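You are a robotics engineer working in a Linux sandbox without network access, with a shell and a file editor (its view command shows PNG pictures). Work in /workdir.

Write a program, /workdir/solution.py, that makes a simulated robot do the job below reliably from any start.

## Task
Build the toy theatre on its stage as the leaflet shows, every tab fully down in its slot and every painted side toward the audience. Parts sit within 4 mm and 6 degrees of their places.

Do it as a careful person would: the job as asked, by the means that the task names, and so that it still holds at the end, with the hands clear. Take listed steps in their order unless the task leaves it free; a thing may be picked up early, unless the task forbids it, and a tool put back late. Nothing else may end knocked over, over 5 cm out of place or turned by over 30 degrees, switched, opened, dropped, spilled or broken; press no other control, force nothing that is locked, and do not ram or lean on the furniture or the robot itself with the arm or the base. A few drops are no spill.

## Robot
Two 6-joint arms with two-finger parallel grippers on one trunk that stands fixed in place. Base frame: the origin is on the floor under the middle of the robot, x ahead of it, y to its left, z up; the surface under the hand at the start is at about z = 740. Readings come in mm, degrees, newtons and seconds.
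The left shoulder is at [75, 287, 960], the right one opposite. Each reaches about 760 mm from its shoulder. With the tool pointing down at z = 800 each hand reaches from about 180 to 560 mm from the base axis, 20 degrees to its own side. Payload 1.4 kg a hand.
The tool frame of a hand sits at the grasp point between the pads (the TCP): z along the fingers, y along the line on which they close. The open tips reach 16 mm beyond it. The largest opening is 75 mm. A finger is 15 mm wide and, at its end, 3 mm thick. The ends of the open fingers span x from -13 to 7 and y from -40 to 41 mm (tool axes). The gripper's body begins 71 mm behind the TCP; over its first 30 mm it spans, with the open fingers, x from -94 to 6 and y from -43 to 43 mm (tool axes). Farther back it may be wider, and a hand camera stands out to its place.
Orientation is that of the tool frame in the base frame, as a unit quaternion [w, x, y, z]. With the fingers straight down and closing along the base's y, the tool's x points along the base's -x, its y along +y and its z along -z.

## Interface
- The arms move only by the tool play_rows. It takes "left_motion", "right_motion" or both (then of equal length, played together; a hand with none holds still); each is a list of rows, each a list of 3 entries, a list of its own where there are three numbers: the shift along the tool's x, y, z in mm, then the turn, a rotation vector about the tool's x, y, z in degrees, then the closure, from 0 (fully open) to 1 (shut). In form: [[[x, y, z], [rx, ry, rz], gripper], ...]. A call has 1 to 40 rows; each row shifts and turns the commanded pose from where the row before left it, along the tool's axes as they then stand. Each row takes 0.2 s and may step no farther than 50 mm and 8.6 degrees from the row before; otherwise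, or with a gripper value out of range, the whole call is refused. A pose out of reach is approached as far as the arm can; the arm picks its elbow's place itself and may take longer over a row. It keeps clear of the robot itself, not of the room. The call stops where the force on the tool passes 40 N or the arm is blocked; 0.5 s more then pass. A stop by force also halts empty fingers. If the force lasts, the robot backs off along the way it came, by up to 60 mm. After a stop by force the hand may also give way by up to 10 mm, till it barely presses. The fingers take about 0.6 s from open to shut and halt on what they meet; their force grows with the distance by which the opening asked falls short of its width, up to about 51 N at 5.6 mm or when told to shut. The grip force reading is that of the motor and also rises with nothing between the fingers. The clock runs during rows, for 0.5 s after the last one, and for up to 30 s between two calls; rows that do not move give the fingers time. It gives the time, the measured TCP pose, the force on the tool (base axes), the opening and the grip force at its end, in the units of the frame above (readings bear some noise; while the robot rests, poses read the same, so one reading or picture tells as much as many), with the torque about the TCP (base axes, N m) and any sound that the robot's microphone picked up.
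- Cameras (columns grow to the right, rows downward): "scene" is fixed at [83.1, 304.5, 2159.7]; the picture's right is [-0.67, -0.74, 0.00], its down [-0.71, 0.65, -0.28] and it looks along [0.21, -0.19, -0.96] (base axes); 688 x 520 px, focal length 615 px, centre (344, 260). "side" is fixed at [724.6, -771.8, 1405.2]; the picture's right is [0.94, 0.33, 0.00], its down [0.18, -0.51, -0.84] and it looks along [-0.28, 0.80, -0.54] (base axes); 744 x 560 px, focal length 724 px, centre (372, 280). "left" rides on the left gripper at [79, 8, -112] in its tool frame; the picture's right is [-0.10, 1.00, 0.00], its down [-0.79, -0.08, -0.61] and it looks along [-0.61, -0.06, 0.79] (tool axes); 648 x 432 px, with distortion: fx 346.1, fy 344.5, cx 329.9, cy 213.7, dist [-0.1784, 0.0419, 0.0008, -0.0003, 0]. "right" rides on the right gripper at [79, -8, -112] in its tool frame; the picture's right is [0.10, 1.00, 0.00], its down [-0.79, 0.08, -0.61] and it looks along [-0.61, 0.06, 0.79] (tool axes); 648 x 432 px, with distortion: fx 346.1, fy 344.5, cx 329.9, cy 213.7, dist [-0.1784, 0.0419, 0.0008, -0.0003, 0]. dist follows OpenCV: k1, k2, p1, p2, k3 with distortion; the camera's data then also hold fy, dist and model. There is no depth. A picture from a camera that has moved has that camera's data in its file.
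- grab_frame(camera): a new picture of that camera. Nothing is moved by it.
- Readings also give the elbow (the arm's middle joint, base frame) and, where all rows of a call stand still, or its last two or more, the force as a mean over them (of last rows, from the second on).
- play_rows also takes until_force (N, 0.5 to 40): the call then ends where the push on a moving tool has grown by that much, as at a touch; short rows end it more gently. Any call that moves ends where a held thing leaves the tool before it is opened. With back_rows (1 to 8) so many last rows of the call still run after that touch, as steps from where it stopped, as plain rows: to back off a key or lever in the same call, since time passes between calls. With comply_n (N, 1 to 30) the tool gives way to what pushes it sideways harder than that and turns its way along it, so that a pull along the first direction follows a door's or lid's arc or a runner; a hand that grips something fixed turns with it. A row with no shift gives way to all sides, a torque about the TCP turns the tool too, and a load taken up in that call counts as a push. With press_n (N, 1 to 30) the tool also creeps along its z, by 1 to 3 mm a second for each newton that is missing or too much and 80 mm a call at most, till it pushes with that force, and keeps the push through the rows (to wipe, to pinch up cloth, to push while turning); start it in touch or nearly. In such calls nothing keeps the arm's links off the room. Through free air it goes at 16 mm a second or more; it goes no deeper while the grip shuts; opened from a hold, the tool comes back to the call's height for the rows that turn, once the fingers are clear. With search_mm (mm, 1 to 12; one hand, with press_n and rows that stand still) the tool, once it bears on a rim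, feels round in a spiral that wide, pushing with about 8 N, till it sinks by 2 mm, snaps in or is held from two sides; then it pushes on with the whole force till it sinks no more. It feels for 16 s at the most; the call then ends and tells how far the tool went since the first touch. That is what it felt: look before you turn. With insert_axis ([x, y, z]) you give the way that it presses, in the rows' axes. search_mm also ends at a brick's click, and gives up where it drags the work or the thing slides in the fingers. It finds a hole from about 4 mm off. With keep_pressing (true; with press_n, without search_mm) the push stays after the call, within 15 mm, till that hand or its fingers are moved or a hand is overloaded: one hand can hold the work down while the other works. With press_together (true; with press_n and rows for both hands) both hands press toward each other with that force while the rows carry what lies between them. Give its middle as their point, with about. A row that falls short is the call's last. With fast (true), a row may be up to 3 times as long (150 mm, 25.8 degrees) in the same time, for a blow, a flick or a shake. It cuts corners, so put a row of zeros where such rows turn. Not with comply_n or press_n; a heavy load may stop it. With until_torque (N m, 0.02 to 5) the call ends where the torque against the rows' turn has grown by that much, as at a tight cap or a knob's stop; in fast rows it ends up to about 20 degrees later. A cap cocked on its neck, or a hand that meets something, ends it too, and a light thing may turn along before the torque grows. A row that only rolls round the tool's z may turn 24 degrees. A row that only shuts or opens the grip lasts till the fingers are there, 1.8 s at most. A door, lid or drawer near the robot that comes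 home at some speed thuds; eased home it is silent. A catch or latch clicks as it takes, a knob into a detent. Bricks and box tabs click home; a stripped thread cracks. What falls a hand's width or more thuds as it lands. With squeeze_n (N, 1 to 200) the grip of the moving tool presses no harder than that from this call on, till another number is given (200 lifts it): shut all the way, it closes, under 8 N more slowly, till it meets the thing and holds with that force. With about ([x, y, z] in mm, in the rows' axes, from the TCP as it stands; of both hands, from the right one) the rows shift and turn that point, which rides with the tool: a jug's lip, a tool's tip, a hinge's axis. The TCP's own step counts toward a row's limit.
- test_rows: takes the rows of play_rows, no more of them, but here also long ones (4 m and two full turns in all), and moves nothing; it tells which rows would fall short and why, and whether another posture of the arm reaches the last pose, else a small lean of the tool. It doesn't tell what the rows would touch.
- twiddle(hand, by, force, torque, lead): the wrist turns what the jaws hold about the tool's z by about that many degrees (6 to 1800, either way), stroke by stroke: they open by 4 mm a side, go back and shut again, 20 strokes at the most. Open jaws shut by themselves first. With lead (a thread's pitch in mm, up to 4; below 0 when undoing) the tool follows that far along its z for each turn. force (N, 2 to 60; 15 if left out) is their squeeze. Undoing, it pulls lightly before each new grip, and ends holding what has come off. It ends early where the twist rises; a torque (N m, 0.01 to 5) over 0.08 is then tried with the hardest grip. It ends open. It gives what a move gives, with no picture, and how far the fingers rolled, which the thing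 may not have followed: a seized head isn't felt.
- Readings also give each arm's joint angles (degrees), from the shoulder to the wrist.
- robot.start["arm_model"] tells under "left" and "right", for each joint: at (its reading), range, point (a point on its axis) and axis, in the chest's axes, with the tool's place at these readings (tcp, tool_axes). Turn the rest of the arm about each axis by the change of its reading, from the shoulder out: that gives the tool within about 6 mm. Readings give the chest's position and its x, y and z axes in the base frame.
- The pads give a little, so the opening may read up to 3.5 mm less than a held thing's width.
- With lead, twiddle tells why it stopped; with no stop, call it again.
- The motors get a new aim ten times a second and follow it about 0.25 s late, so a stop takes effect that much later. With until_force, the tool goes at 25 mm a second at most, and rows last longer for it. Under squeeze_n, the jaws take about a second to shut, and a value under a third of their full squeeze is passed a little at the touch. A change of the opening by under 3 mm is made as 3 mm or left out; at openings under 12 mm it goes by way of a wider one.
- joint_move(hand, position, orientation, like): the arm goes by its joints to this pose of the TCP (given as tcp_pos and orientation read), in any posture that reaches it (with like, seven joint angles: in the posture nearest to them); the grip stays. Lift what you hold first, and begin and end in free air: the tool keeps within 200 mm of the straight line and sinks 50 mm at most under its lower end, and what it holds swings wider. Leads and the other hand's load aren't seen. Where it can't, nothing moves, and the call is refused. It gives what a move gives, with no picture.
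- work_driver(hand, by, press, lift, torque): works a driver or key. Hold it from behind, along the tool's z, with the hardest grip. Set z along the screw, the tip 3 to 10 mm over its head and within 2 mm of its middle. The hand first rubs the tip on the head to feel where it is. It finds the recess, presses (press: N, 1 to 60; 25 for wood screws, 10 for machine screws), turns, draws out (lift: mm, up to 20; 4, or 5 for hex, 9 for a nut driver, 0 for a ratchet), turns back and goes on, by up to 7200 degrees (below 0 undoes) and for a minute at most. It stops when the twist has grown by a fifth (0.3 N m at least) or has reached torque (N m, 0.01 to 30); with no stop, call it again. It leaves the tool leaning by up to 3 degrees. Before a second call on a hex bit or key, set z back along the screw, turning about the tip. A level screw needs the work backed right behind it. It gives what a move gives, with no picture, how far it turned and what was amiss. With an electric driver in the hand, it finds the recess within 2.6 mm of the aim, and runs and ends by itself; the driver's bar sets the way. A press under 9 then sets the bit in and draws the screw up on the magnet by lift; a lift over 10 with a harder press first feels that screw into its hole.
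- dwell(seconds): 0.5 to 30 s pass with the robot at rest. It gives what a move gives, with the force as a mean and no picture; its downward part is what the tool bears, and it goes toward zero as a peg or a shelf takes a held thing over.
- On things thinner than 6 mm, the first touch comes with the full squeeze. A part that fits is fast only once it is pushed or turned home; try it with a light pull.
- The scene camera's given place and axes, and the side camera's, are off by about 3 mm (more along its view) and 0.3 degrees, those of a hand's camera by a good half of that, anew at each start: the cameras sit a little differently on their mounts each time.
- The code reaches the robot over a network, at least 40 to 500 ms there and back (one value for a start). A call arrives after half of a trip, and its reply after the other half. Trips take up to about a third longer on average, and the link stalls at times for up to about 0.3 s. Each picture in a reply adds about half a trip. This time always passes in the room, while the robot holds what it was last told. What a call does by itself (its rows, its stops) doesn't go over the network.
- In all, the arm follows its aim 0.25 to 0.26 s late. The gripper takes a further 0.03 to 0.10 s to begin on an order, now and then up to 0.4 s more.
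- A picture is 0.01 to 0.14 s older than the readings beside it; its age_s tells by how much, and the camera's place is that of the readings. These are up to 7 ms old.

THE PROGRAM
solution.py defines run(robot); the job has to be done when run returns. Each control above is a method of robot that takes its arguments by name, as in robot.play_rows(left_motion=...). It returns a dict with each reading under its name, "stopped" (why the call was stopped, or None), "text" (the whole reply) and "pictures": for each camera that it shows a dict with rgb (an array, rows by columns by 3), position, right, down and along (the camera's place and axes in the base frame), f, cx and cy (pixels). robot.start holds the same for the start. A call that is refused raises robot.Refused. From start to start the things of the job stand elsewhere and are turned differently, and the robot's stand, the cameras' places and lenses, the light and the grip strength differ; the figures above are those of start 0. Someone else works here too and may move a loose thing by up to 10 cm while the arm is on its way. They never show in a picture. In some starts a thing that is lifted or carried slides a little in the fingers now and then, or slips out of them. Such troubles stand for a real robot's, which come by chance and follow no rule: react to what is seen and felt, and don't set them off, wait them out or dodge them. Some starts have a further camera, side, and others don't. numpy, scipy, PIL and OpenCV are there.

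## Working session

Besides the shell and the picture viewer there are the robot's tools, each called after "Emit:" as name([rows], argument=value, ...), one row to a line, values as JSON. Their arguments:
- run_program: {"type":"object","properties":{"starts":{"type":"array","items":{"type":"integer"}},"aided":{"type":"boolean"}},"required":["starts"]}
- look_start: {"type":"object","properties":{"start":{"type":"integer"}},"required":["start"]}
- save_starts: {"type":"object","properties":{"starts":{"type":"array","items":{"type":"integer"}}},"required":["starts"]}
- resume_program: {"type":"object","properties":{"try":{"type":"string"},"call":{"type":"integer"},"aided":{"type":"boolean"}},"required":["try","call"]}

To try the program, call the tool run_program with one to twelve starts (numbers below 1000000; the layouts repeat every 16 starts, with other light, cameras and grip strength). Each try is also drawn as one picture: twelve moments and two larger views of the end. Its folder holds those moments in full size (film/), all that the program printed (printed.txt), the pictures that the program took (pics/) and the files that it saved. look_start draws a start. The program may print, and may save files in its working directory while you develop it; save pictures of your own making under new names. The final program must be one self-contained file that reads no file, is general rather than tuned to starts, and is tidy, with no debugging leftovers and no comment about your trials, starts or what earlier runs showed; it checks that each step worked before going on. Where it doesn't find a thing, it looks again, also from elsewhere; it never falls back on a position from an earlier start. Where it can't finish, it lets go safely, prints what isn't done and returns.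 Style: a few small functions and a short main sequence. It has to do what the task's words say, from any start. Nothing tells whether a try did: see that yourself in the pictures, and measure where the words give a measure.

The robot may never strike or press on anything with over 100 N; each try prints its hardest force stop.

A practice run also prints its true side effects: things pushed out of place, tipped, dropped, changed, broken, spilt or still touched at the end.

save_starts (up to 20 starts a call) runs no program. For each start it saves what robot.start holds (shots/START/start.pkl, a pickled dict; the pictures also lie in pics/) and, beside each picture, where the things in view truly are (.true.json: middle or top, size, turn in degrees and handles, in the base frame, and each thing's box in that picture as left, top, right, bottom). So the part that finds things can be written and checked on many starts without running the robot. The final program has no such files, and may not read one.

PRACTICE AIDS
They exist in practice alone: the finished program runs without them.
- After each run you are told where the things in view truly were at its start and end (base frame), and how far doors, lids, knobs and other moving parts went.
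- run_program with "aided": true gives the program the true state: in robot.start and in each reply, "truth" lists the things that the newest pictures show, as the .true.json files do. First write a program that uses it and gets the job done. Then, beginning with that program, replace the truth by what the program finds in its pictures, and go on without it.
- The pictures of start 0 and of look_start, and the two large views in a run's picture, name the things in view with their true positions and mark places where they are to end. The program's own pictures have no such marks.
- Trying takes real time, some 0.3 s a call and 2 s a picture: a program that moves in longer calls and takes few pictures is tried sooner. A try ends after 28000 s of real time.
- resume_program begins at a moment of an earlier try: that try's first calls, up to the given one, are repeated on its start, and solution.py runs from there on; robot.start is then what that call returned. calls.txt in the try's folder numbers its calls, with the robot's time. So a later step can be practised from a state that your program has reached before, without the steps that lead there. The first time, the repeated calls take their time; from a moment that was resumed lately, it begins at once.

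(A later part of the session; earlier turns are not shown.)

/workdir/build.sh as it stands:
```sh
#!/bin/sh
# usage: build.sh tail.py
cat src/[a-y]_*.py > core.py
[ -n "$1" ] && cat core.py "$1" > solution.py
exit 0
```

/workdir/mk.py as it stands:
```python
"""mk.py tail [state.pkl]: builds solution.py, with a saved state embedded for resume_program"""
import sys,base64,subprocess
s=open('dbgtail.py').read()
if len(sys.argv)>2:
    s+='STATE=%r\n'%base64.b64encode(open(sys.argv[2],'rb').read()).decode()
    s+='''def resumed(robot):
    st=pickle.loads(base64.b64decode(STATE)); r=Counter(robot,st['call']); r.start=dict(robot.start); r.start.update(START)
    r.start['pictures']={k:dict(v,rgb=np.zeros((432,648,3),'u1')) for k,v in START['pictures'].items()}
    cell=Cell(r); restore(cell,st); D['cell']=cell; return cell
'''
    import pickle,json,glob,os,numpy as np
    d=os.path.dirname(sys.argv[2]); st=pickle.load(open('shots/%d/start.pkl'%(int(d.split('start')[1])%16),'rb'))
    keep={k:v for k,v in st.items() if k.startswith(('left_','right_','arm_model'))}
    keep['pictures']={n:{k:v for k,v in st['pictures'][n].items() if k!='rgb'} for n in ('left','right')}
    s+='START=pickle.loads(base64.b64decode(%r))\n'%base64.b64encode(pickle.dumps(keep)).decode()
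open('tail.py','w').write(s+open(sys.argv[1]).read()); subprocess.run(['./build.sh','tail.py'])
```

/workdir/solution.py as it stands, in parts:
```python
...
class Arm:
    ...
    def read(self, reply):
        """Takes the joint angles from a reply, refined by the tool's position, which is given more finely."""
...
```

```bash
cd /workdir; cat src/e_arm.py src/f_cell.py
```

```text
# ---------------------------------------------------------------- moving an arm

FRICTION = np.array([0.25, 0.7, 0.55, 0.35, 0.35, 0.45])   # by how much each joint trails its command


class Arm:
    """One arm. Its joint angles and poses are the true ones as far as known: readings plus offsets."""

    def __init__(self, robot, name, side):
        self.robot, self.name, self.side = robot, name, side
        self.limits = np.array(robot.start["arm_model"][name]["range"], float)[JOINTS]
        self.offsets, self.trim, self.way, self.eye = np.zeros(6), np.zeros(6), np.zeros(6), None
        self.read(robot.start)
        self.command, self.asked, self.aim, self.landings, self.stance = self.reading, self.opening, None, 0, None
        self.eye = inv(self.reading) @ camera_pose(robot.start["pictures"][name])

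    def read(self, reply):
        """Takes the joint angles from a reply, refined by the tool's position, which is given more finely."""
        q = np.array(reply[self.name + "_joint angles"])[JOINTS]
        at = links(q, self.side)[-1][:3, 3]
        J = np.array([links(q + 0.1 * step, self.side)[-1][:3, 3] - at for step in np.eye(6)]).T / 0.1
        self.motors = q + np.linalg.pinv(J, 0.02) @ (reply[self.name + "_tcp_pos"] - at)
        self.opening = reply[self.name + "_grip_width"]
        self.adjust(self.offsets, self.eye)

    def adjust(self, offsets, eye):
        self.offsets, self.eye = offsets, eye
        self.q = self.motors + offsets
        self.pose, self.reading = links(self.q, self.side)[-1], links(self.motors, self.side)[-1]

    def spheres(self):
        return arm_spheres(self.q, self.side, self.opening)

    def solve(self, T, spare=2.0):
        """Joint angles for a tool pose, or None if it isn't within reach with so much to spare."""
        q, slack = joints(T, self.side)
        room = np.minimum(q - self.offsets - self.limits[:, 0], self.limits[:, 1] - q + self.offsets).min()
        return q if slack > spare and room > 2 + spare / 3 and slack < 390 else None

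    def need(self, T):
        q = self.solve(T, 0.5)
        if q is None:
            raise Trouble("a place is out of reach")
        return q

    def play(self, commands, **options):
        """Commands these joint angles, one to a row; returns why the arm stopped early, if it did."""
        rows, T = [], self.command
        for q in commands:
            goal = links(np.clip(q - self.offsets, self.limits[:, 0] + 0.5, self.limits[:, 1] - 0.5), self.side)[-1]
            move = twist(inv(T) @ goal)
            count = int(max(norm(move[:3]) / 48, norm(move[3:]) / 8.3)) + 1
            for left in range(count, 0, -1):
                step = twist(inv(T) @ goal) / left
                rows.append([step[:3].tolist(), step[3:].tolist(), float(np.clip(1 - self.asked / OPENING, 0, 1))])
                T = T @ pose(step[:3], step[3:])
        for first in range(0, len(rows), 40):
            reply = self.robot.play_rows(**{self.name + "_motion": rows[first:first + 40]}, **options)
            self.read(reply)
            reason = reply["stopped"] or next((key for key in reply if "out of reach" in key), None)
            if reason:
                self.command = self.reading
                if "other arm" in str(reply.get(reason)):
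                    raise Trouble("the other arm is in the way")
                return reason
        self.command = T

    def follow(self, path, **options):
        """Runs along joint angles, commanding each joint ahead by its friction."""
        commands, previous = [], self.q
        for q in path:
            self.way = np.clip(self.way + (q - previous) / 0.15, -1, 1)
            commands.append(q + self.way * FRICTION)
            previous = q
        return self.play(commands, **options)

    def catch_up(self):
        """The robot's command slowly drifts from the one kept here; the joints' lag after a free move tells how."""
        lag = twist(inv(self.command) @ links(self.motors + self.way * FRICTION, self.side)[-1])
        self.command = self.command @ pose(lag[:3] / 4, lag[3:] / 12)

    def relax(self):
        """Stops pressing, so that the hand does not jump when it lets go."""
        self.way = np.zeros(6)
        self.play([self.q] * 2)

    def line(self, start, end, step):
        """Joint angles along a straight line between tool poses."""
        move = twist(inv(start) @ end)
        count = int(max(norm(move[:3]), 4 * norm(move[3:])) / step) + 1
        return [self.need(start @ pose(move[:3] * i / count, move[3:] * i / count)) for i in range(1, count + 1)]

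    def glide(self, T, step=8):
        return self.follow(self.line(self.pose, T, step))

    def settle(self, T):
        """Comes down on a pose with every joint sliding, so that friction leaves an error that can be learnt."""
        q, above = self.need(T), self.need(raised(T, 10))
        again = self.aim is not None and norm(self.aim[0][:3, 3] - T[:3, 3]) < 25
        self.landings = self.landings + 1 if again else 0
        self.trim = self.trim if again else self.trim / 2
        self.way = self.aim[1] if again else np.where(np.abs(q - above) > 0.05, np.sign(q - above), 1)
        lead = FRICTION + self.trim
        self.play([above + self.way * (self.trim - FRICTION - 0.5)] * 3 + [
            above + (q - above) * t + self.way * (lead - max(0, 0.5 - 0.8 * t)) for t in (0.25, 0.5, 0.75, 1)])
        self.trim = np.clip(self.trim - self.way * (self.q - q) / min(1.2 + self.landings, 3.5), -3.5, 3.5)
        self.aim = T, self.way, np.where(np.abs(q - above) > 0.3, FRICTION + self.trim, lead)

    def sink(self, depth):
        """Goes on down from where the arm last settled."""
        T, way, lead = self.aim
        self.aim = raised(T, -depth), way, lead
        return self.play([q + way * lead for q in self.line(T, self.aim[0], 3.5)])

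    def rub(self, radius):
        """Goes round in a small circle, pressing down lightly."""
        centre = raised(self.aim[0], max(0, self.pose[2, 3] - self.aim[0][2, 3] - 5))
        circle = [pose((radius * np.cos(a), radius * np.sin(a), 0)) @ centre for a in np.arange(11) * np.pi / 4]
        self.follow([self.need(T) for T in circle + [centre]])

    def shove(self, T, distance):
        """Goes along x from a pose against a steady load, leading each joint by as much as it has lagged."""
        lead = np.zeros(6)
        for x in [*np.linspace(0, distance, int(abs(distance) / 4) + 2), distance, distance]:
            q = self.need(pose((x, 0, 0)) @ T)
            if self.play([q + lead]):
                break
            lead = np.clip(lead + 0.7 * (q - self.q), -9, 9)
        self.glide(pose((-6 * np.sign(distance), 0, 0)) @ self.pose, 3)

    def grip(self, opening):
        self.asked = opening
        row = [[0, 0, 0], [0, 0, 0], float(np.clip(1 - opening / OPENING, 0, 1))]
        self.read(self.robot.play_rows(**{self.name + "_motion": [row] * 3}))


# ---------------------------------------------------------------- both arms among the things

BOARD_SPREAD, FLAT_SPREAD = (5, 5, 5, 1, 1, 1.5), (8, 8, 0.5, 0.1, 0.1, 3)
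BOARD_SEARCHES = [pose_grid((6, 6, 5, 0, 0, 0), (1, 1, 1, 1, 1, 1)), pose_grid((16, 16, 4, 0, 0, 3), (2, 2, 4, 1, 1, 1)),
                  pose_grid((50, 50, 0, 0, 0, 8), (2, 2, 1, 1, 1, 2))]
MOVED_SEARCHES = BOARD_SEARCHES + [pose_grid((112, 112, 0, 0, 0, 24), (3.5, 3.5, 1, 1, 1, 2))]
OFFER_SEARCHES = BOARD_SEARCHES[:2] + [pose_grid((6, 6, 6, 0, 25, 0), (1.5, 1.5, 1.5, 1, 1, 1))]
LEVERS = (8, 8, 7, 4, 3, 2)   # mm by which a degree of each joint may move the hand


def stretch(start, end):
    return np.linspace(start, end, int(np.abs(end - start) @ LEVERS / 22) + 2)[1:]


def eye_pose(position, target, roll):
    """A hand camera's pose that shows the target in the part of the picture that the fingers leave free."""
    along = unit(np.subtract(target, position))
    right = unit(np.cross((0, 0, 1), along))
    T = pose(position)
    T[:3, :3] = np.c_[right, np.cross(along, right), along]
    return T @ turn_z(roll) @ turn_x(-17)


class Cell:
    """The robot and the kit: looking, and getting about without touching anything."""

    def __init__(self, robot):
        self.robot, self.kit, self.scene_error, self.random = robot, Kit(), pose(), np.random.default_rng(0)
        self.arms = {1: Arm(robot, "left", 1), -1: Arm(robot, "right", -1)}
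        self.pulled = {}   # where each board stood before it was pulled

    def view(self, arm=None):
        name = arm.name if arm else "scene"
        picture = self.robot.grab_frame(camera=name)["pictures"][name]
        spheres = np.vstack([each.spheres() for each in self.arms.values()])
        camera = arm.pose @ arm.eye if arm else self.scene_error @ camera_pose(picture)
        return View(picture, camera, self.kit.things + STAND, spheres)

    def locate(self, view, thing, spread=BOARD_SPREAD, searches=BOARD_SEARCHES):
        """Finds a board, or the beam, anew near where it was, if the view can show enough of it."""
        if view.edges(thing)[:, 10].sum() > 50:
            thing.place = thing.place if thing.parent else levelled(thing.place, thing.first[2, 3])
            return find([view], thing, spread, OFFER_SEARCHES if thing.parent else searches, 30, 0.85)

    def anchor(self, view, thing):
        """Corrects the view's own pose by a board, if it can show enough of that."""
        known, fit = thing.place, self.locate(view, thing)
        view.pose, view.spheres = known @ inv(thing.place) @ view.pose, moved(known @ inv(thing.place), view.spheres)
        thing.place = known
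        return fit

    def held(self, arm):
        return next((thing for thing in self.kit.things if thing.parent is arm), None)

    def bulk(self, arm, q, opening, load=True):
        """The arm in this posture, with what it holds, as spheres."""
        spheres, part = arm_spheres(q, arm.side, opening), self.held(arm)
        return np.vstack([spheres, dots(part, links(q, arm.side)[-1] @ part.place)]) if part and load else spheres

    def gap(self, spheres, without):
        return min(thing.distance(spheres) for thing in self.kit.things + self.kit.room if thing is not without)

    def apart(self, arm, spheres):
        """How far these spheres of one arm are from the other arm."""
        other = self.arms[-arm.side]
        return between(*[each[(each[:, 3] > 0) | (np.arange(len(each)) % 4 == 0)]
                         for each in (spheres, self.bulk(other, other.q, other.opening))])

    def clearance(self, arm, q, opening, load=True):
        spheres = self.bulk(arm, q, opening, load)
        return min(40, self.gap(spheres, self.held(arm)), self.apart(arm, spheres) - 15, fold_room(q, arm.side))

    def lift(self, arm, T, opening):
        """Joint angles along the free way straight up from a tool pose."""
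        way = []
        for height in range(0, 181, 15):
            q = arm.solve(raised(T, height), 0.5)
            if q is None or height and self.clearance(arm, q, opening, load=False) < 1:
                break
            way.append(q)
        return way

    def waypoints(self, arm, start, end):
        """Some postures above the work, near both ends of a move and between them."""
        poses = [pose(self.random.uniform((-200, -150, 0), (30, 150, 230))) @ links(start + share * (end - start), arm.side)[-1]
                 @ pose(turn=self.random.normal(0, 10, 3)) for share in self.random.choice((0, 0.3, 0.7, 1), 150)]
        return [q for q in map(arm.solve, poses + [home(arm.side)]) if q is not None]

    def route(self, arm, T, opening):
        """A short and roomy way to a tool pose: straight up, across by the joints, and straight down; or None."""
        def toll(q, wanted):
            room = self.clearance(arm, q, opening)
            return np.inf if room < 4 else max(0, wanted - room) ** 2

        up, down = self.lift(arm, arm.pose, opening) or [arm.q], self.lift(arm, T, opening) or [arm.need(T)]
        nodes = np.array(up + self.waypoints(arm, up[0], down[0]) + down[::-1])
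        rails = [(i, i + 1) for i in [*range(len(up) - 1), *range(len(nodes) - len(down), len(nodes) - 1)]]
        tolls, unchecked = np.array([toll(q, 26) for q in nodes]), {leg: () for leg in rails}
        lengths = cdist(nodes * LEVERS, nodes * LEVERS) + 60 + tolls + tolls[:, None]
        for leg in rails:
            lengths[leg] = 15
        for wanted in np.linspace(26, 4, 1500):
            before, corners = dijkstra(lengths, indices=0, return_predecessors=True)[1], [len(nodes) - 1]
            while corners[0] > 0:
                corners.insert(0, before[corners[0]])
            if corners[0] < 0:
                return None
            legs = list(zip(corners, corners[1:]))
            found = ((leg, toll(q, wanted)) for leg in legs
                     for q in unchecked.setdefault(leg, iter(self.random.permutation(stretch(*nodes[list(leg)])))))
            leg, extra = next((each for each in found if each[1]), (None, 0))
            if leg is None:
                return [q for i, j in legs for q in ([nodes[j]] if (i, j) in rails else [nodes[i], *stretch(nodes[i], nodes[j]), nodes[j]])]
            lengths[leg] += extra

    def travel(self, arm, T, opening=None):
        """Takes an arm to a tool pose; an idle other arm makes room where it has to."""
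        other = self.arms[-arm.side]
        arm.asked = arm.asked if opening is None else opening
        width = max(arm.asked, arm.opening)
        if not self.held(other) and self.apart(arm, self.bulk(arm, arm.need(T), width)) < 70:
            self.withdraw(other)
        path = self.route(arm, T, width)
        if path is None and not self.held(other) and self.withdraw(other):
            path = self.route(arm, T, width)
        self.go(arm, path)

    def go(self, arm, path):
        stop = arm.follow(path + path[-1:]) if path else "there is no free way"
        if stop:
            raise Trouble(stop)
        arm.catch_up()

    def withdraw(self, arm):
        """Takes an arm home; tells whether it had to move."""
        away = norm(arm.pose[:3, 3] - home(arm.side)[:3, 3]) > 40
        if away:
            self.go(arm, self.route(arm, home(arm.side), arm.opening))
        return away


def home(side):
    return pose((270, 400 * side, 1020), (0, -10, 0)) @ DOWN
```

```bash
cd /workdir; cat src/g_survey.py; cat tail0.py; cat dbgtail.py | head -120; ls runs | tail -30
```

```text
# ---------------------------------------------------------------- finding the kit, and the arms' own errors

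# x, y, z of the tool over the stage's middle, and its sideways tilt, pitch and roll
SURVEY = [(-70, 60, 210, 0, -10, 0), (-50, 70, 190, 10, 0, -90), (-20, 20, 150, 40, 0, -90), (-90, 40, 110, 5, 0, -90),
          (-60, -20, 150, 10, 0, 80), (-150, 110, 150, 15, -25, -20), (-110, 280, 200, 0, -5, 0),
          (-60, 330, 190, 0, 0, -90)]


def clear_view(cell):
    """Takes both hands up and out to their sides."""
    for arm in sorted(cell.arms.values(), key=lambda arm: -arm.side * arm.pose[1, 3]):
        goal = home(arm.side)
        up = [q for q in (arm.solve(raised(arm.pose, h)) for h in np.arange(0, 1020 - arm.pose[2, 3], 20)) if q is not None]
        start = up[-1] if up else arm.q
        arm.follow(up + list(np.linspace(start, arm.need(goal), int(np.abs(start - arm.need(goal)).max() / 4) + 2)))
        x, y, z, w = Rotation.from_matrix(goal[:3, :3]).as_quat()
        arm.read(cell.robot.joint_move(hand=arm.name, position=goal[:3, 3].tolist(), orientation=[w, x, y, z]))
        arm.command = goal


def find_stage(cell):
    kit = cell.kit
    for _ in range(3):
        view = cell.view()
        kit.lay_out(pose((450, 0, STAGE_TOP)))
        kit.stage.place = search([view], kit.stage, pose_grid((170, 260, 0, 0, 0, 8), (4, 4, 1, 1, 1, 2)), 1.5)[0]
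        fit = Fit([view], kit.stage, FLAT_SPREAD)
        if fit.share > 0.5:
            return kit.lay_out(levelled(kit.stage.place, STAGE_TOP))
    raise Trouble("the stage is not seen")


def sighting(cell, arm, thing):
    """The arm's joint readings and its camera's pose as seen from a board, or None."""
    view, known = cell.view(arm), thing.place
    pivot = inv(known) @ view.pose
    thing.place = search([view], thing, pivot @ pose_grid((0, 0, 0, 9, 9, 6), (1, 1, 1, 0.5, 0.5, 1.5)) @ inv(pivot), 2)[0]
    Fit([view], thing, (20, 20, 20, 5, 5, 5))
    fit = Fit([view], thing, (20, 20, 20, 5, 5, 5))
    seen, thing.place = known @ inv(thing.place) @ view.pose, known
    return (arm, arm.motors, inv(cell.kit.stage.place) @ seen) if fit.count > 80 and fit.share > 0.7 else None


def survey_pose(cell, arm, x, y, z, tilt, pitch, roll):
    """A tool pose over the arm's own side of the kit, drawn back till it is within reach."""
    T = cell.kit.stage.place @ pose((x, y * arm.side, z)) @ turn_x(-tilt * arm.side) @ turn_y(pitch) @ turn_z(roll * arm.side)
    for back in range(0, 170, 20):
        q = arm.solve(pose((-back, 0, 0)) @ T @ DOWN, 20)
        if q is not None and cell.clearance(arm, q, 20) > 30:
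            return pose((-back, 0, 0)) @ T @ DOWN


def calibrate(cell):
    """Looks at the boards from several postures, and works out the joints' offsets and the cameras' places."""
    kit, sightings = cell.kit, []
    stage, eyes = kit.stage.place, {side: arm.eye for side, arm in cell.arms.items()}

    def stage_at(x):
        return turn_z(x[4]) @ stage @ pose(x[:3], (0, 0, x[3]))

    def errors_of(arm, x):
        own = x[5:17] if arm.side > 0 else x[17:]
        return own[:6], pose(own[6:9], own[9:]) @ eyes[arm.side]

    def misfit(x):
        misses = [x / np.r_[6, 6, 4, 0.5, 2, np.tile([2.5] * 6 + [1.6] * 3 + [0.2] * 3, 2)]]
        for arm, q, seen in sightings:
            offsets, eye = errors_of(arm, x)
            miss = twist(inv(stage_at(x) @ seen) @ links(q + offsets, arm.side)[-1] @ eye) / (1, 1, 1, 0.2, 0.2, 0.2)
            misses.append(miss / (1 + miss @ miss / 30) ** 0.25)
        return np.concatenate(misses)

    for side, arm in cell.arms.items():
        for numbers in SURVEY:
            T = survey_pose(cell, arm, *numbers)
            if T is not None:
                cell.travel(arm, T, 20)
                sightings += filter(None, [sighting(cell, arm, kit.racks[side] if numbers[1] > 200 else kit.stage)])
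                found = least_squares(misfit, np.zeros(29)).x
                for each in cell.arms.values():
                    each.adjust(*errors_of(each, found))
                kit.lay_out(stage_at(found))
        if sum(each is arm for each, _, _ in sightings) < 3:
            raise Trouble("a hand camera does not find the stage")
        cell.withdraw(arm)
    cell.scene_error = kit.stage.place @ inv(stage)


def spot_beam(kit, view):
    """Finds the lying beam in the scene picture as a red bar."""
    grid = kit.stage.first @ pose((-120, 0, 5)) @ pose_grid((180, 400, 0, 0, 0, 45), (4, 8, 1, 1, 1, 3))
    probes = [(x, y, -0.5 if x else 1) for x in (-26, 0, 26) for y in range(-120, 121, 20)] + [(0, 146, -1), (0, -146, -1)]
    scores = 0
    for x, y, weight in probes:
        red, green, blue = view.colours(grid[:, :3, :3] @ (x, y, 0) + grid[:, :3, 3])
        scores += weight * np.clip((red - 2 * green + blue) / (red + green + blue), 0, 0.25)
    if scores.max() < 0.7:
        raise Trouble("the beam is not seen")
    kit.lay_beam(kit.lying(grid[scores.argmax()]))


def overview(cell):
    """With the hands out of the way, finds again in the scene picture what lies loose."""
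    for arm in cell.arms.values():
        if not cell.held(arm):
            cell.withdraw(arm)
    view = cell.view()
    for thing in cell.kit.boards:
        cell.locate(view, thing, FLAT_SPREAD, MOVED_SEARCHES)
    if cell.kit.beam.parent is None:
        spot_beam(cell.kit, view)


def swags(view, T):
    """How clearly (up to 1) the front of a beam in this pose shows the row of swags on its upper half."""
    bands = []
    for heights in ((13, 15, 17), (3, 4.5, 6)):
        green = np.log(view.colours(apply(T, [[(-11, y, z) for y in range(-120, 120)] for z in heights]))[1])
        ripple = cv2.blur(green, (5, 1)) - cv2.blur(green, (SWAG, 1))
        limit = np.quantile(np.abs(ripple), 0.8)
        bands.append(ripple.clip(-limit, limit))
    upper, lower = [(band[:, SWAG:] * band[:, :-SWAG]).mean() for band in bands]
    return (upper - max(lower, 0)) / (np.square(bands).mean((1, 2)).max() + 1e-9)


def beam_evidence(view, T):
    """How well a view bears out a pose of the beam: swags on its front, none on its back, a dark slot on top."""
    camera, evidence = apply(inv(T), view.pose[:3, 3]), 0
    if unit(camera - (-11, 0, 12))[0] < -0.25:
        evidence += swags(view, T) - 0.28
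    if unit(camera - (11, 0, 12))[0] > 0.25:
        evidence -= max(swags(view, T @ turn_z(180)) - 0.28, 0)
    if unit(camera - (0, 0, 24))[2] > 0.25:
        slot, beside = [view.colours(apply(T, [(0, y + at, 24) for y in range(-10, 11)])) for at in (0, 40)]
        evidence += min(np.log(beside[0].mean() / slot[0].mean()), 0.6) - 0.2
    return evidence


def read_beam(cell, view):
    """Fits the beam to a view as lying on each of its faces, either way round; tells whether one of these is borne out."""
    beam, best, spot = cell.kit.beam, 0.06, cell.kit.beam.place
    found = None
    for attitude in ATTITUDES:
        cell.kit.lay_beam(spot @ beam.middle @ attitude @ inv(beam.middle))
        with contextlib.suppress(Trouble):
            if cell.locate(view, beam) and beam_evidence(view, beam.place) > best:
                best, found = beam_evidence(view, beam.place), levelled(beam.place, beam.first[2, 3])
    cell.kit.lay_beam(spot if found is None else found)
    return found is not None


def inspect_beam(cell):
    """Looks at the lying beam from near, to tell which of its faces is which."""
    def worth(view):
        way = unit(view.pose[:3, 3] - centre)
        side = np.sign(way[0]) * 11.0
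        points = [centre + unit(beam.place[:3, 1]) * y + (side, 0, z) for y in range(-110, 111, 20) for z in (-8, 11)]
        labels = view.lookup(view.render(), view.project(apply(inv(view.pose), points)))
        return np.mean((labels - 1) // 10 == view.things.index(beam)) ** 2 * min(1, 2.5 * norm(np.cross(way, beam.place[:3, 1])[2]))

    beam = cell.kit.beam
    centre, arm = (beam.place @ beam.middle)[:3, 3], cell.arms[1 if beam.place[1, 3] > 0 else -1]
    for azimuths in ((0, 30, -30), (180, 150, 210)):
        posts = viewpoints(cell, arm, centre, (280, 340, 400), azimuths, (55, 68), (0, 90, -90, 45, -45))
        if take_post(cell, arm, posts, worth) > 0.5 and read_beam(cell, cell.view(arm)):
            return
        cell.withdraw(arm)
    raise Trouble("neither the beam's slot nor its pattern is seen")


def survey(cell):
    clear_view(cell)
    find_stage(cell)
    calibrate(cell)
    overview(cell)
    inspect_beam(cell)



# ================= DEBUG
import pickle, time, traceback, base64, sys
np.set_printoptions(precision=1,suppress=True,linewidth=200)
_print=print; LOG=[]
def print(*a,**k):
    with open('log.txt','a') as f: _print(*a,file=f)
    t=' '.join(map(str,a))
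    if t.lstrip().startswith(('!','done','Traceback','Not ','The theatre')): LOG.append(t.strip()[-400:] if t.startswith('Trace') else t.strip()[:130])
class Counter:
    def __init__(s,r,n0=0): s._r=r; s.n=n0; s.start=r.start; s.Refused=r.Refused; s.t=0; s.pics=0; s.last=None
    def __getattr__(s,k):
        f=getattr(s._r,k)
        def g(**kw):
            r=f(**kw); s.n+=1; s.t=r.get('time',s.t); s.pics+=k=='grab_frame'; s.last=r
            if r.get('stopped'): print('   !stopped c%d'%s.n,k,r['stopped'][:120])
            for key in r:
                if 'out of reach' in key or 'sound' in key or 'heard' in key: print('   ! c%d'%s.n,key[:80],str(r[key])[:80])
            return r
        return g
def _overlay(view,bodies,scale=1.0,gain=1.3):
    im=cv2.resize(np.clip(view.image*gain,0,255).astype('u1'),None,fx=scale,fy=scale,interpolation=cv2.INTER_CUBIC)[...,::-1].copy()
    for b in bodies:
        s=view.edges(b)
        if not len(s): continue
        T=inv(view.pose)@b.pose; m,n,ok=view.measure(T,s,2); p=view.project(apply(T,s[:,:3])); e=np.abs(((p-m)*n).sum(1))
        for (u,v),o,ee in zip(p,ok,e):
            cv2.circle(im,(int(((u+.5)*scale-.5)*16),int(((v+.5)*scale-.5)*16)),10,(0,255,0) if o and ee<.8 else (0,0,255) if o else (255,0,255),-1,cv2.LINE_AA,4)
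    return im
T0=time.time(); D={'cell':None,'k':0,'pic':0}
ARMKEYS=('offsets','trim','way','eye','command','asked','motors','opening','aim','landings')
def state(cell):
    kit=cell.kit; idx=lambda p: None if p is None else ('arm',p.side) if isinstance(p,Arm) else ('thing',kit.things.index(p))
    return dict(call=cell.robot.n,things=[(idx(t.parent),t.place,t.first,t.pivot) for t in kit.things],scene_error=cell.scene_error,pulled={kit.things.index(t):p for t,p in cell.pulled.items()},
        arms={s:{k:getattr(a,k) for k in ARMKEYS} for s,a in cell.arms.items()})
def restore(cell,st):
    kit=cell.kit; kit.lay_out(st['things'][0][2]); cell.scene_error=st['scene_error']; cell.pulled={kit.things[i]:p for i,p in st.get('pulled',{}).items()}
    for t,(par,place,first,pivot) in zip(kit.things,st['things']):
        t.put(None if par is None else cell.arms[par[1]] if par[0]=='arm' else kit.things[par[1]],place,pivot); t.first=first
    for s,a in cell.arms.items():
        for k,v in st['arms'][s].items(): setattr(a,k,v)
        a.adjust(a.offsets,a.eye)
def save(tag):
    cell=D['cell']; pickle.dump(state(cell),open('st_%03d_%s.pkl'%(cell.robot.n,tag.replace(' ','_')),'wb'))
def wrap(name,after=None,before=None,cls=None):
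    if not cls and name not in globals(): return
    f=getattr(cls,name) if cls else globals()[name]
    def g(*a,**k):
        if before: before(*a)
        r=f(*a,**k)
        if after: after(r,*a)
        return r
    g.__name__=name
    setattr(cls,name,g) if cls else globals().__setitem__(name,g)
    for i,s in enumerate(STEPS):
        if s[0] is f: STEPS[i]=(g,*s[1:])
_view=Cell.view
def view_(self,arm=None):
    D['cell']=self; v=_view(self,arm); D['pic']+=1; v.n=D['pic']
    pickle.dump((state(self),arm.name if arm else 'scene',v.pose),open('view_%03d.pkl'%v.n,'wb')); return v
Cell.view=view_
_find=find
def find(views,body,*a):
    p0=body.place; board=body in D['cell'].kit.boards
    try:
        fit=_find(views,body,*a)
        if board: print('       loc v%d %s n%d %.2f at%s'%(views[-1].n,body.name,fit.count,fit.share,twist(inv(body.first)@body.place)))
        else: print('     fit v%d %s n%d %.2f mv%s'%(views[-1].n,body.name[:8],fit.count,fit.share,twist(inv(p0)@body.place)))
        return fit
    except Trouble:
        print('   !find failed v%d'%views[-1].n,body.name); raise
def stamp(): r=D['cell'].robot; return 't%.0f c%d p%d r%.0f'%(r.t,r.n,r.pics,time.time()-T0)
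def gname(G): return 'pinch(%.0f,%.0f) z=(%.2f,%.2f,%.2f)'%(*apply(G,(-1,0,5))[1:],*G[:3,2])
wrap('set_part',before=lambda cell,part: seated(cell.kit,part) or (save(part.name),print('== %s %s'%(part.name,stamp()))))
wrap('review',before=lambda cell: (save('review'),print('== review',stamp())))
wrap('straighten',before=lambda cell,p: (save('straighten'),print('== straighten',stamp())),after=lambda r,cell,p: print('   straightened',twist(inv(p.goal[1])@p.place)))
wrap('take_post',after=lambda r,*a: print('       post %.2f'%r))
wrap('pull_near',before=lambda cell,part,*a: (save('pull '+part.name),print('== pull %s %s'%(part.parent.name,stamp()))))
wrap('push_back',before=lambda cell,b: (save('push '+b.name),print('== push %s %s'%(b.name,stamp()))))
wrap('press_home',before=lambda cell,part: print('   !press',part.name,stamp()))
wrap('pick',before=lambda cell,part,st: print('   pick %s %s %s cost %.1f %s open %d'%(part.name,stamp(),st[0].arm.name,st[0].cost,gname(st[0].grip),st[0].opening)))
wrap('set_beam',before=lambda cell,part: save('setbeam'))
wrap('insert',before=lambda cell,arm,part,holder,slot: print('   insert',stamp(),holder.name,slot[:3,3]))
wrap('tab_error',after=lambda r,part,seat: print('       tab %.2f h %.1f'%r,twist(inv(seat)@part.pose@pose((0,0,-TAB)))))
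wrap('look_again',before=lambda cell,part: print('   %slook again'%('!'*int(part.unseen)),part.name,stamp()))
wrap('release',after=lambda r,cell,arm,part,holder,slot: print('   released',part.name,seated(cell.kit,part),twist(inv(slot)@part.place)))
wrap('grip',cls=Arm,after=lambda r,a,o: print('       grip',o,a.opening))
wrap("rub",cls=Arm,after=lambda r,a,o: print("       rub",o))
wrap('shove',cls=Arm,after=lambda r,a,T,d: print('       shove %.0f'%d,stamp(),(a.pose-T)[:3,3]))
wrap('sighting',after=lambda r,cell,arm,thing: r is None and print('   no sighting',arm.name,thing.name,D['pic']))
wrap('calibrate',after=lambda r,cell: (save('cal'),print('cal',stamp(),twist(cell.kit.stage.place),[a.offsets for a in cell.arms.values()])))
wrap('inspect_beam',after=lambda r,cell: print('beam',stamp(),twist(inv(cell.kit.stage.first)@cell.kit.beam.place)))
wrap('spot_beam',after=lambda r,kit,view: print('       spot',twist(inv(kit.stage.first)@kit.beam.place)))
_init=Trouble.__init__
def init_(self,*a): _init(self,*a); print('   !TROUBLE',*a,D['cell'] and stamp(),[f.name for f in traceback.extract_stack()[:-1] if len(f.name)>1][-5:])
Trouble.__init__=init_
_run=run
def run(robot):
    try: main(robot); print('done',stamp()); save('end')
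    except Exception: print(traceback.format_exc())
    _print('\n'.join(LOG[:4]+LOG[4:][-4:]))
def main(robot): _run(Counter(robot))
022_start36
022_start37
022_start39
022_start42
022_start44
023_start36
024_start44
025_start36
026_start50
026_start52
026_start54
026_start55
026_start56
026_start59
026_start60
026_start63
027_start56
028_start56
029_start56
030_start56
031_start56
032_start56
033_start101
033_start105
033_start106
033_start108
033_start109
033_start110
033_start96
033_start98
```

```bash
cd /workdir; grep -l "" runs/*/log.txt | wc -l; grep -H -E "left the fingers|stopped|slid too far|missed" runs/0[123]*/log.txt | cut -c1-220 | head -50
```

```text
38
runs/033_start110/log.txt:   !stopped c475 play_rows stopped in row 5 (left hand): the held thing left the tool; the commanded pose is now the measured one
runs/033_start110/log.txt:   !TROUBLE stopped in row 5 (left hand): the held thing left the tool; the commanded pose is now the measured one t1442 c475 p135 r1582 ['set_beam', 'park_beam', 'lay_down', 'travel', 'go']
runs/033_start110/log.txt:set_beam beam: stopped in row 5 (left hand): the held thing left the tool; the commanded pose is now the measured one
```

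```bash
cd /workdir; ./build.sh; python3 mk.py tail0.py; python3 -c "import ast;ast.parse(open('solution.py').read())"; rm -rf src_ctx10a; cp -r src src_ctx10a; df -h . | tail -1
```

```text
/dev/vda        252G  4.2G   77G   6% /
```

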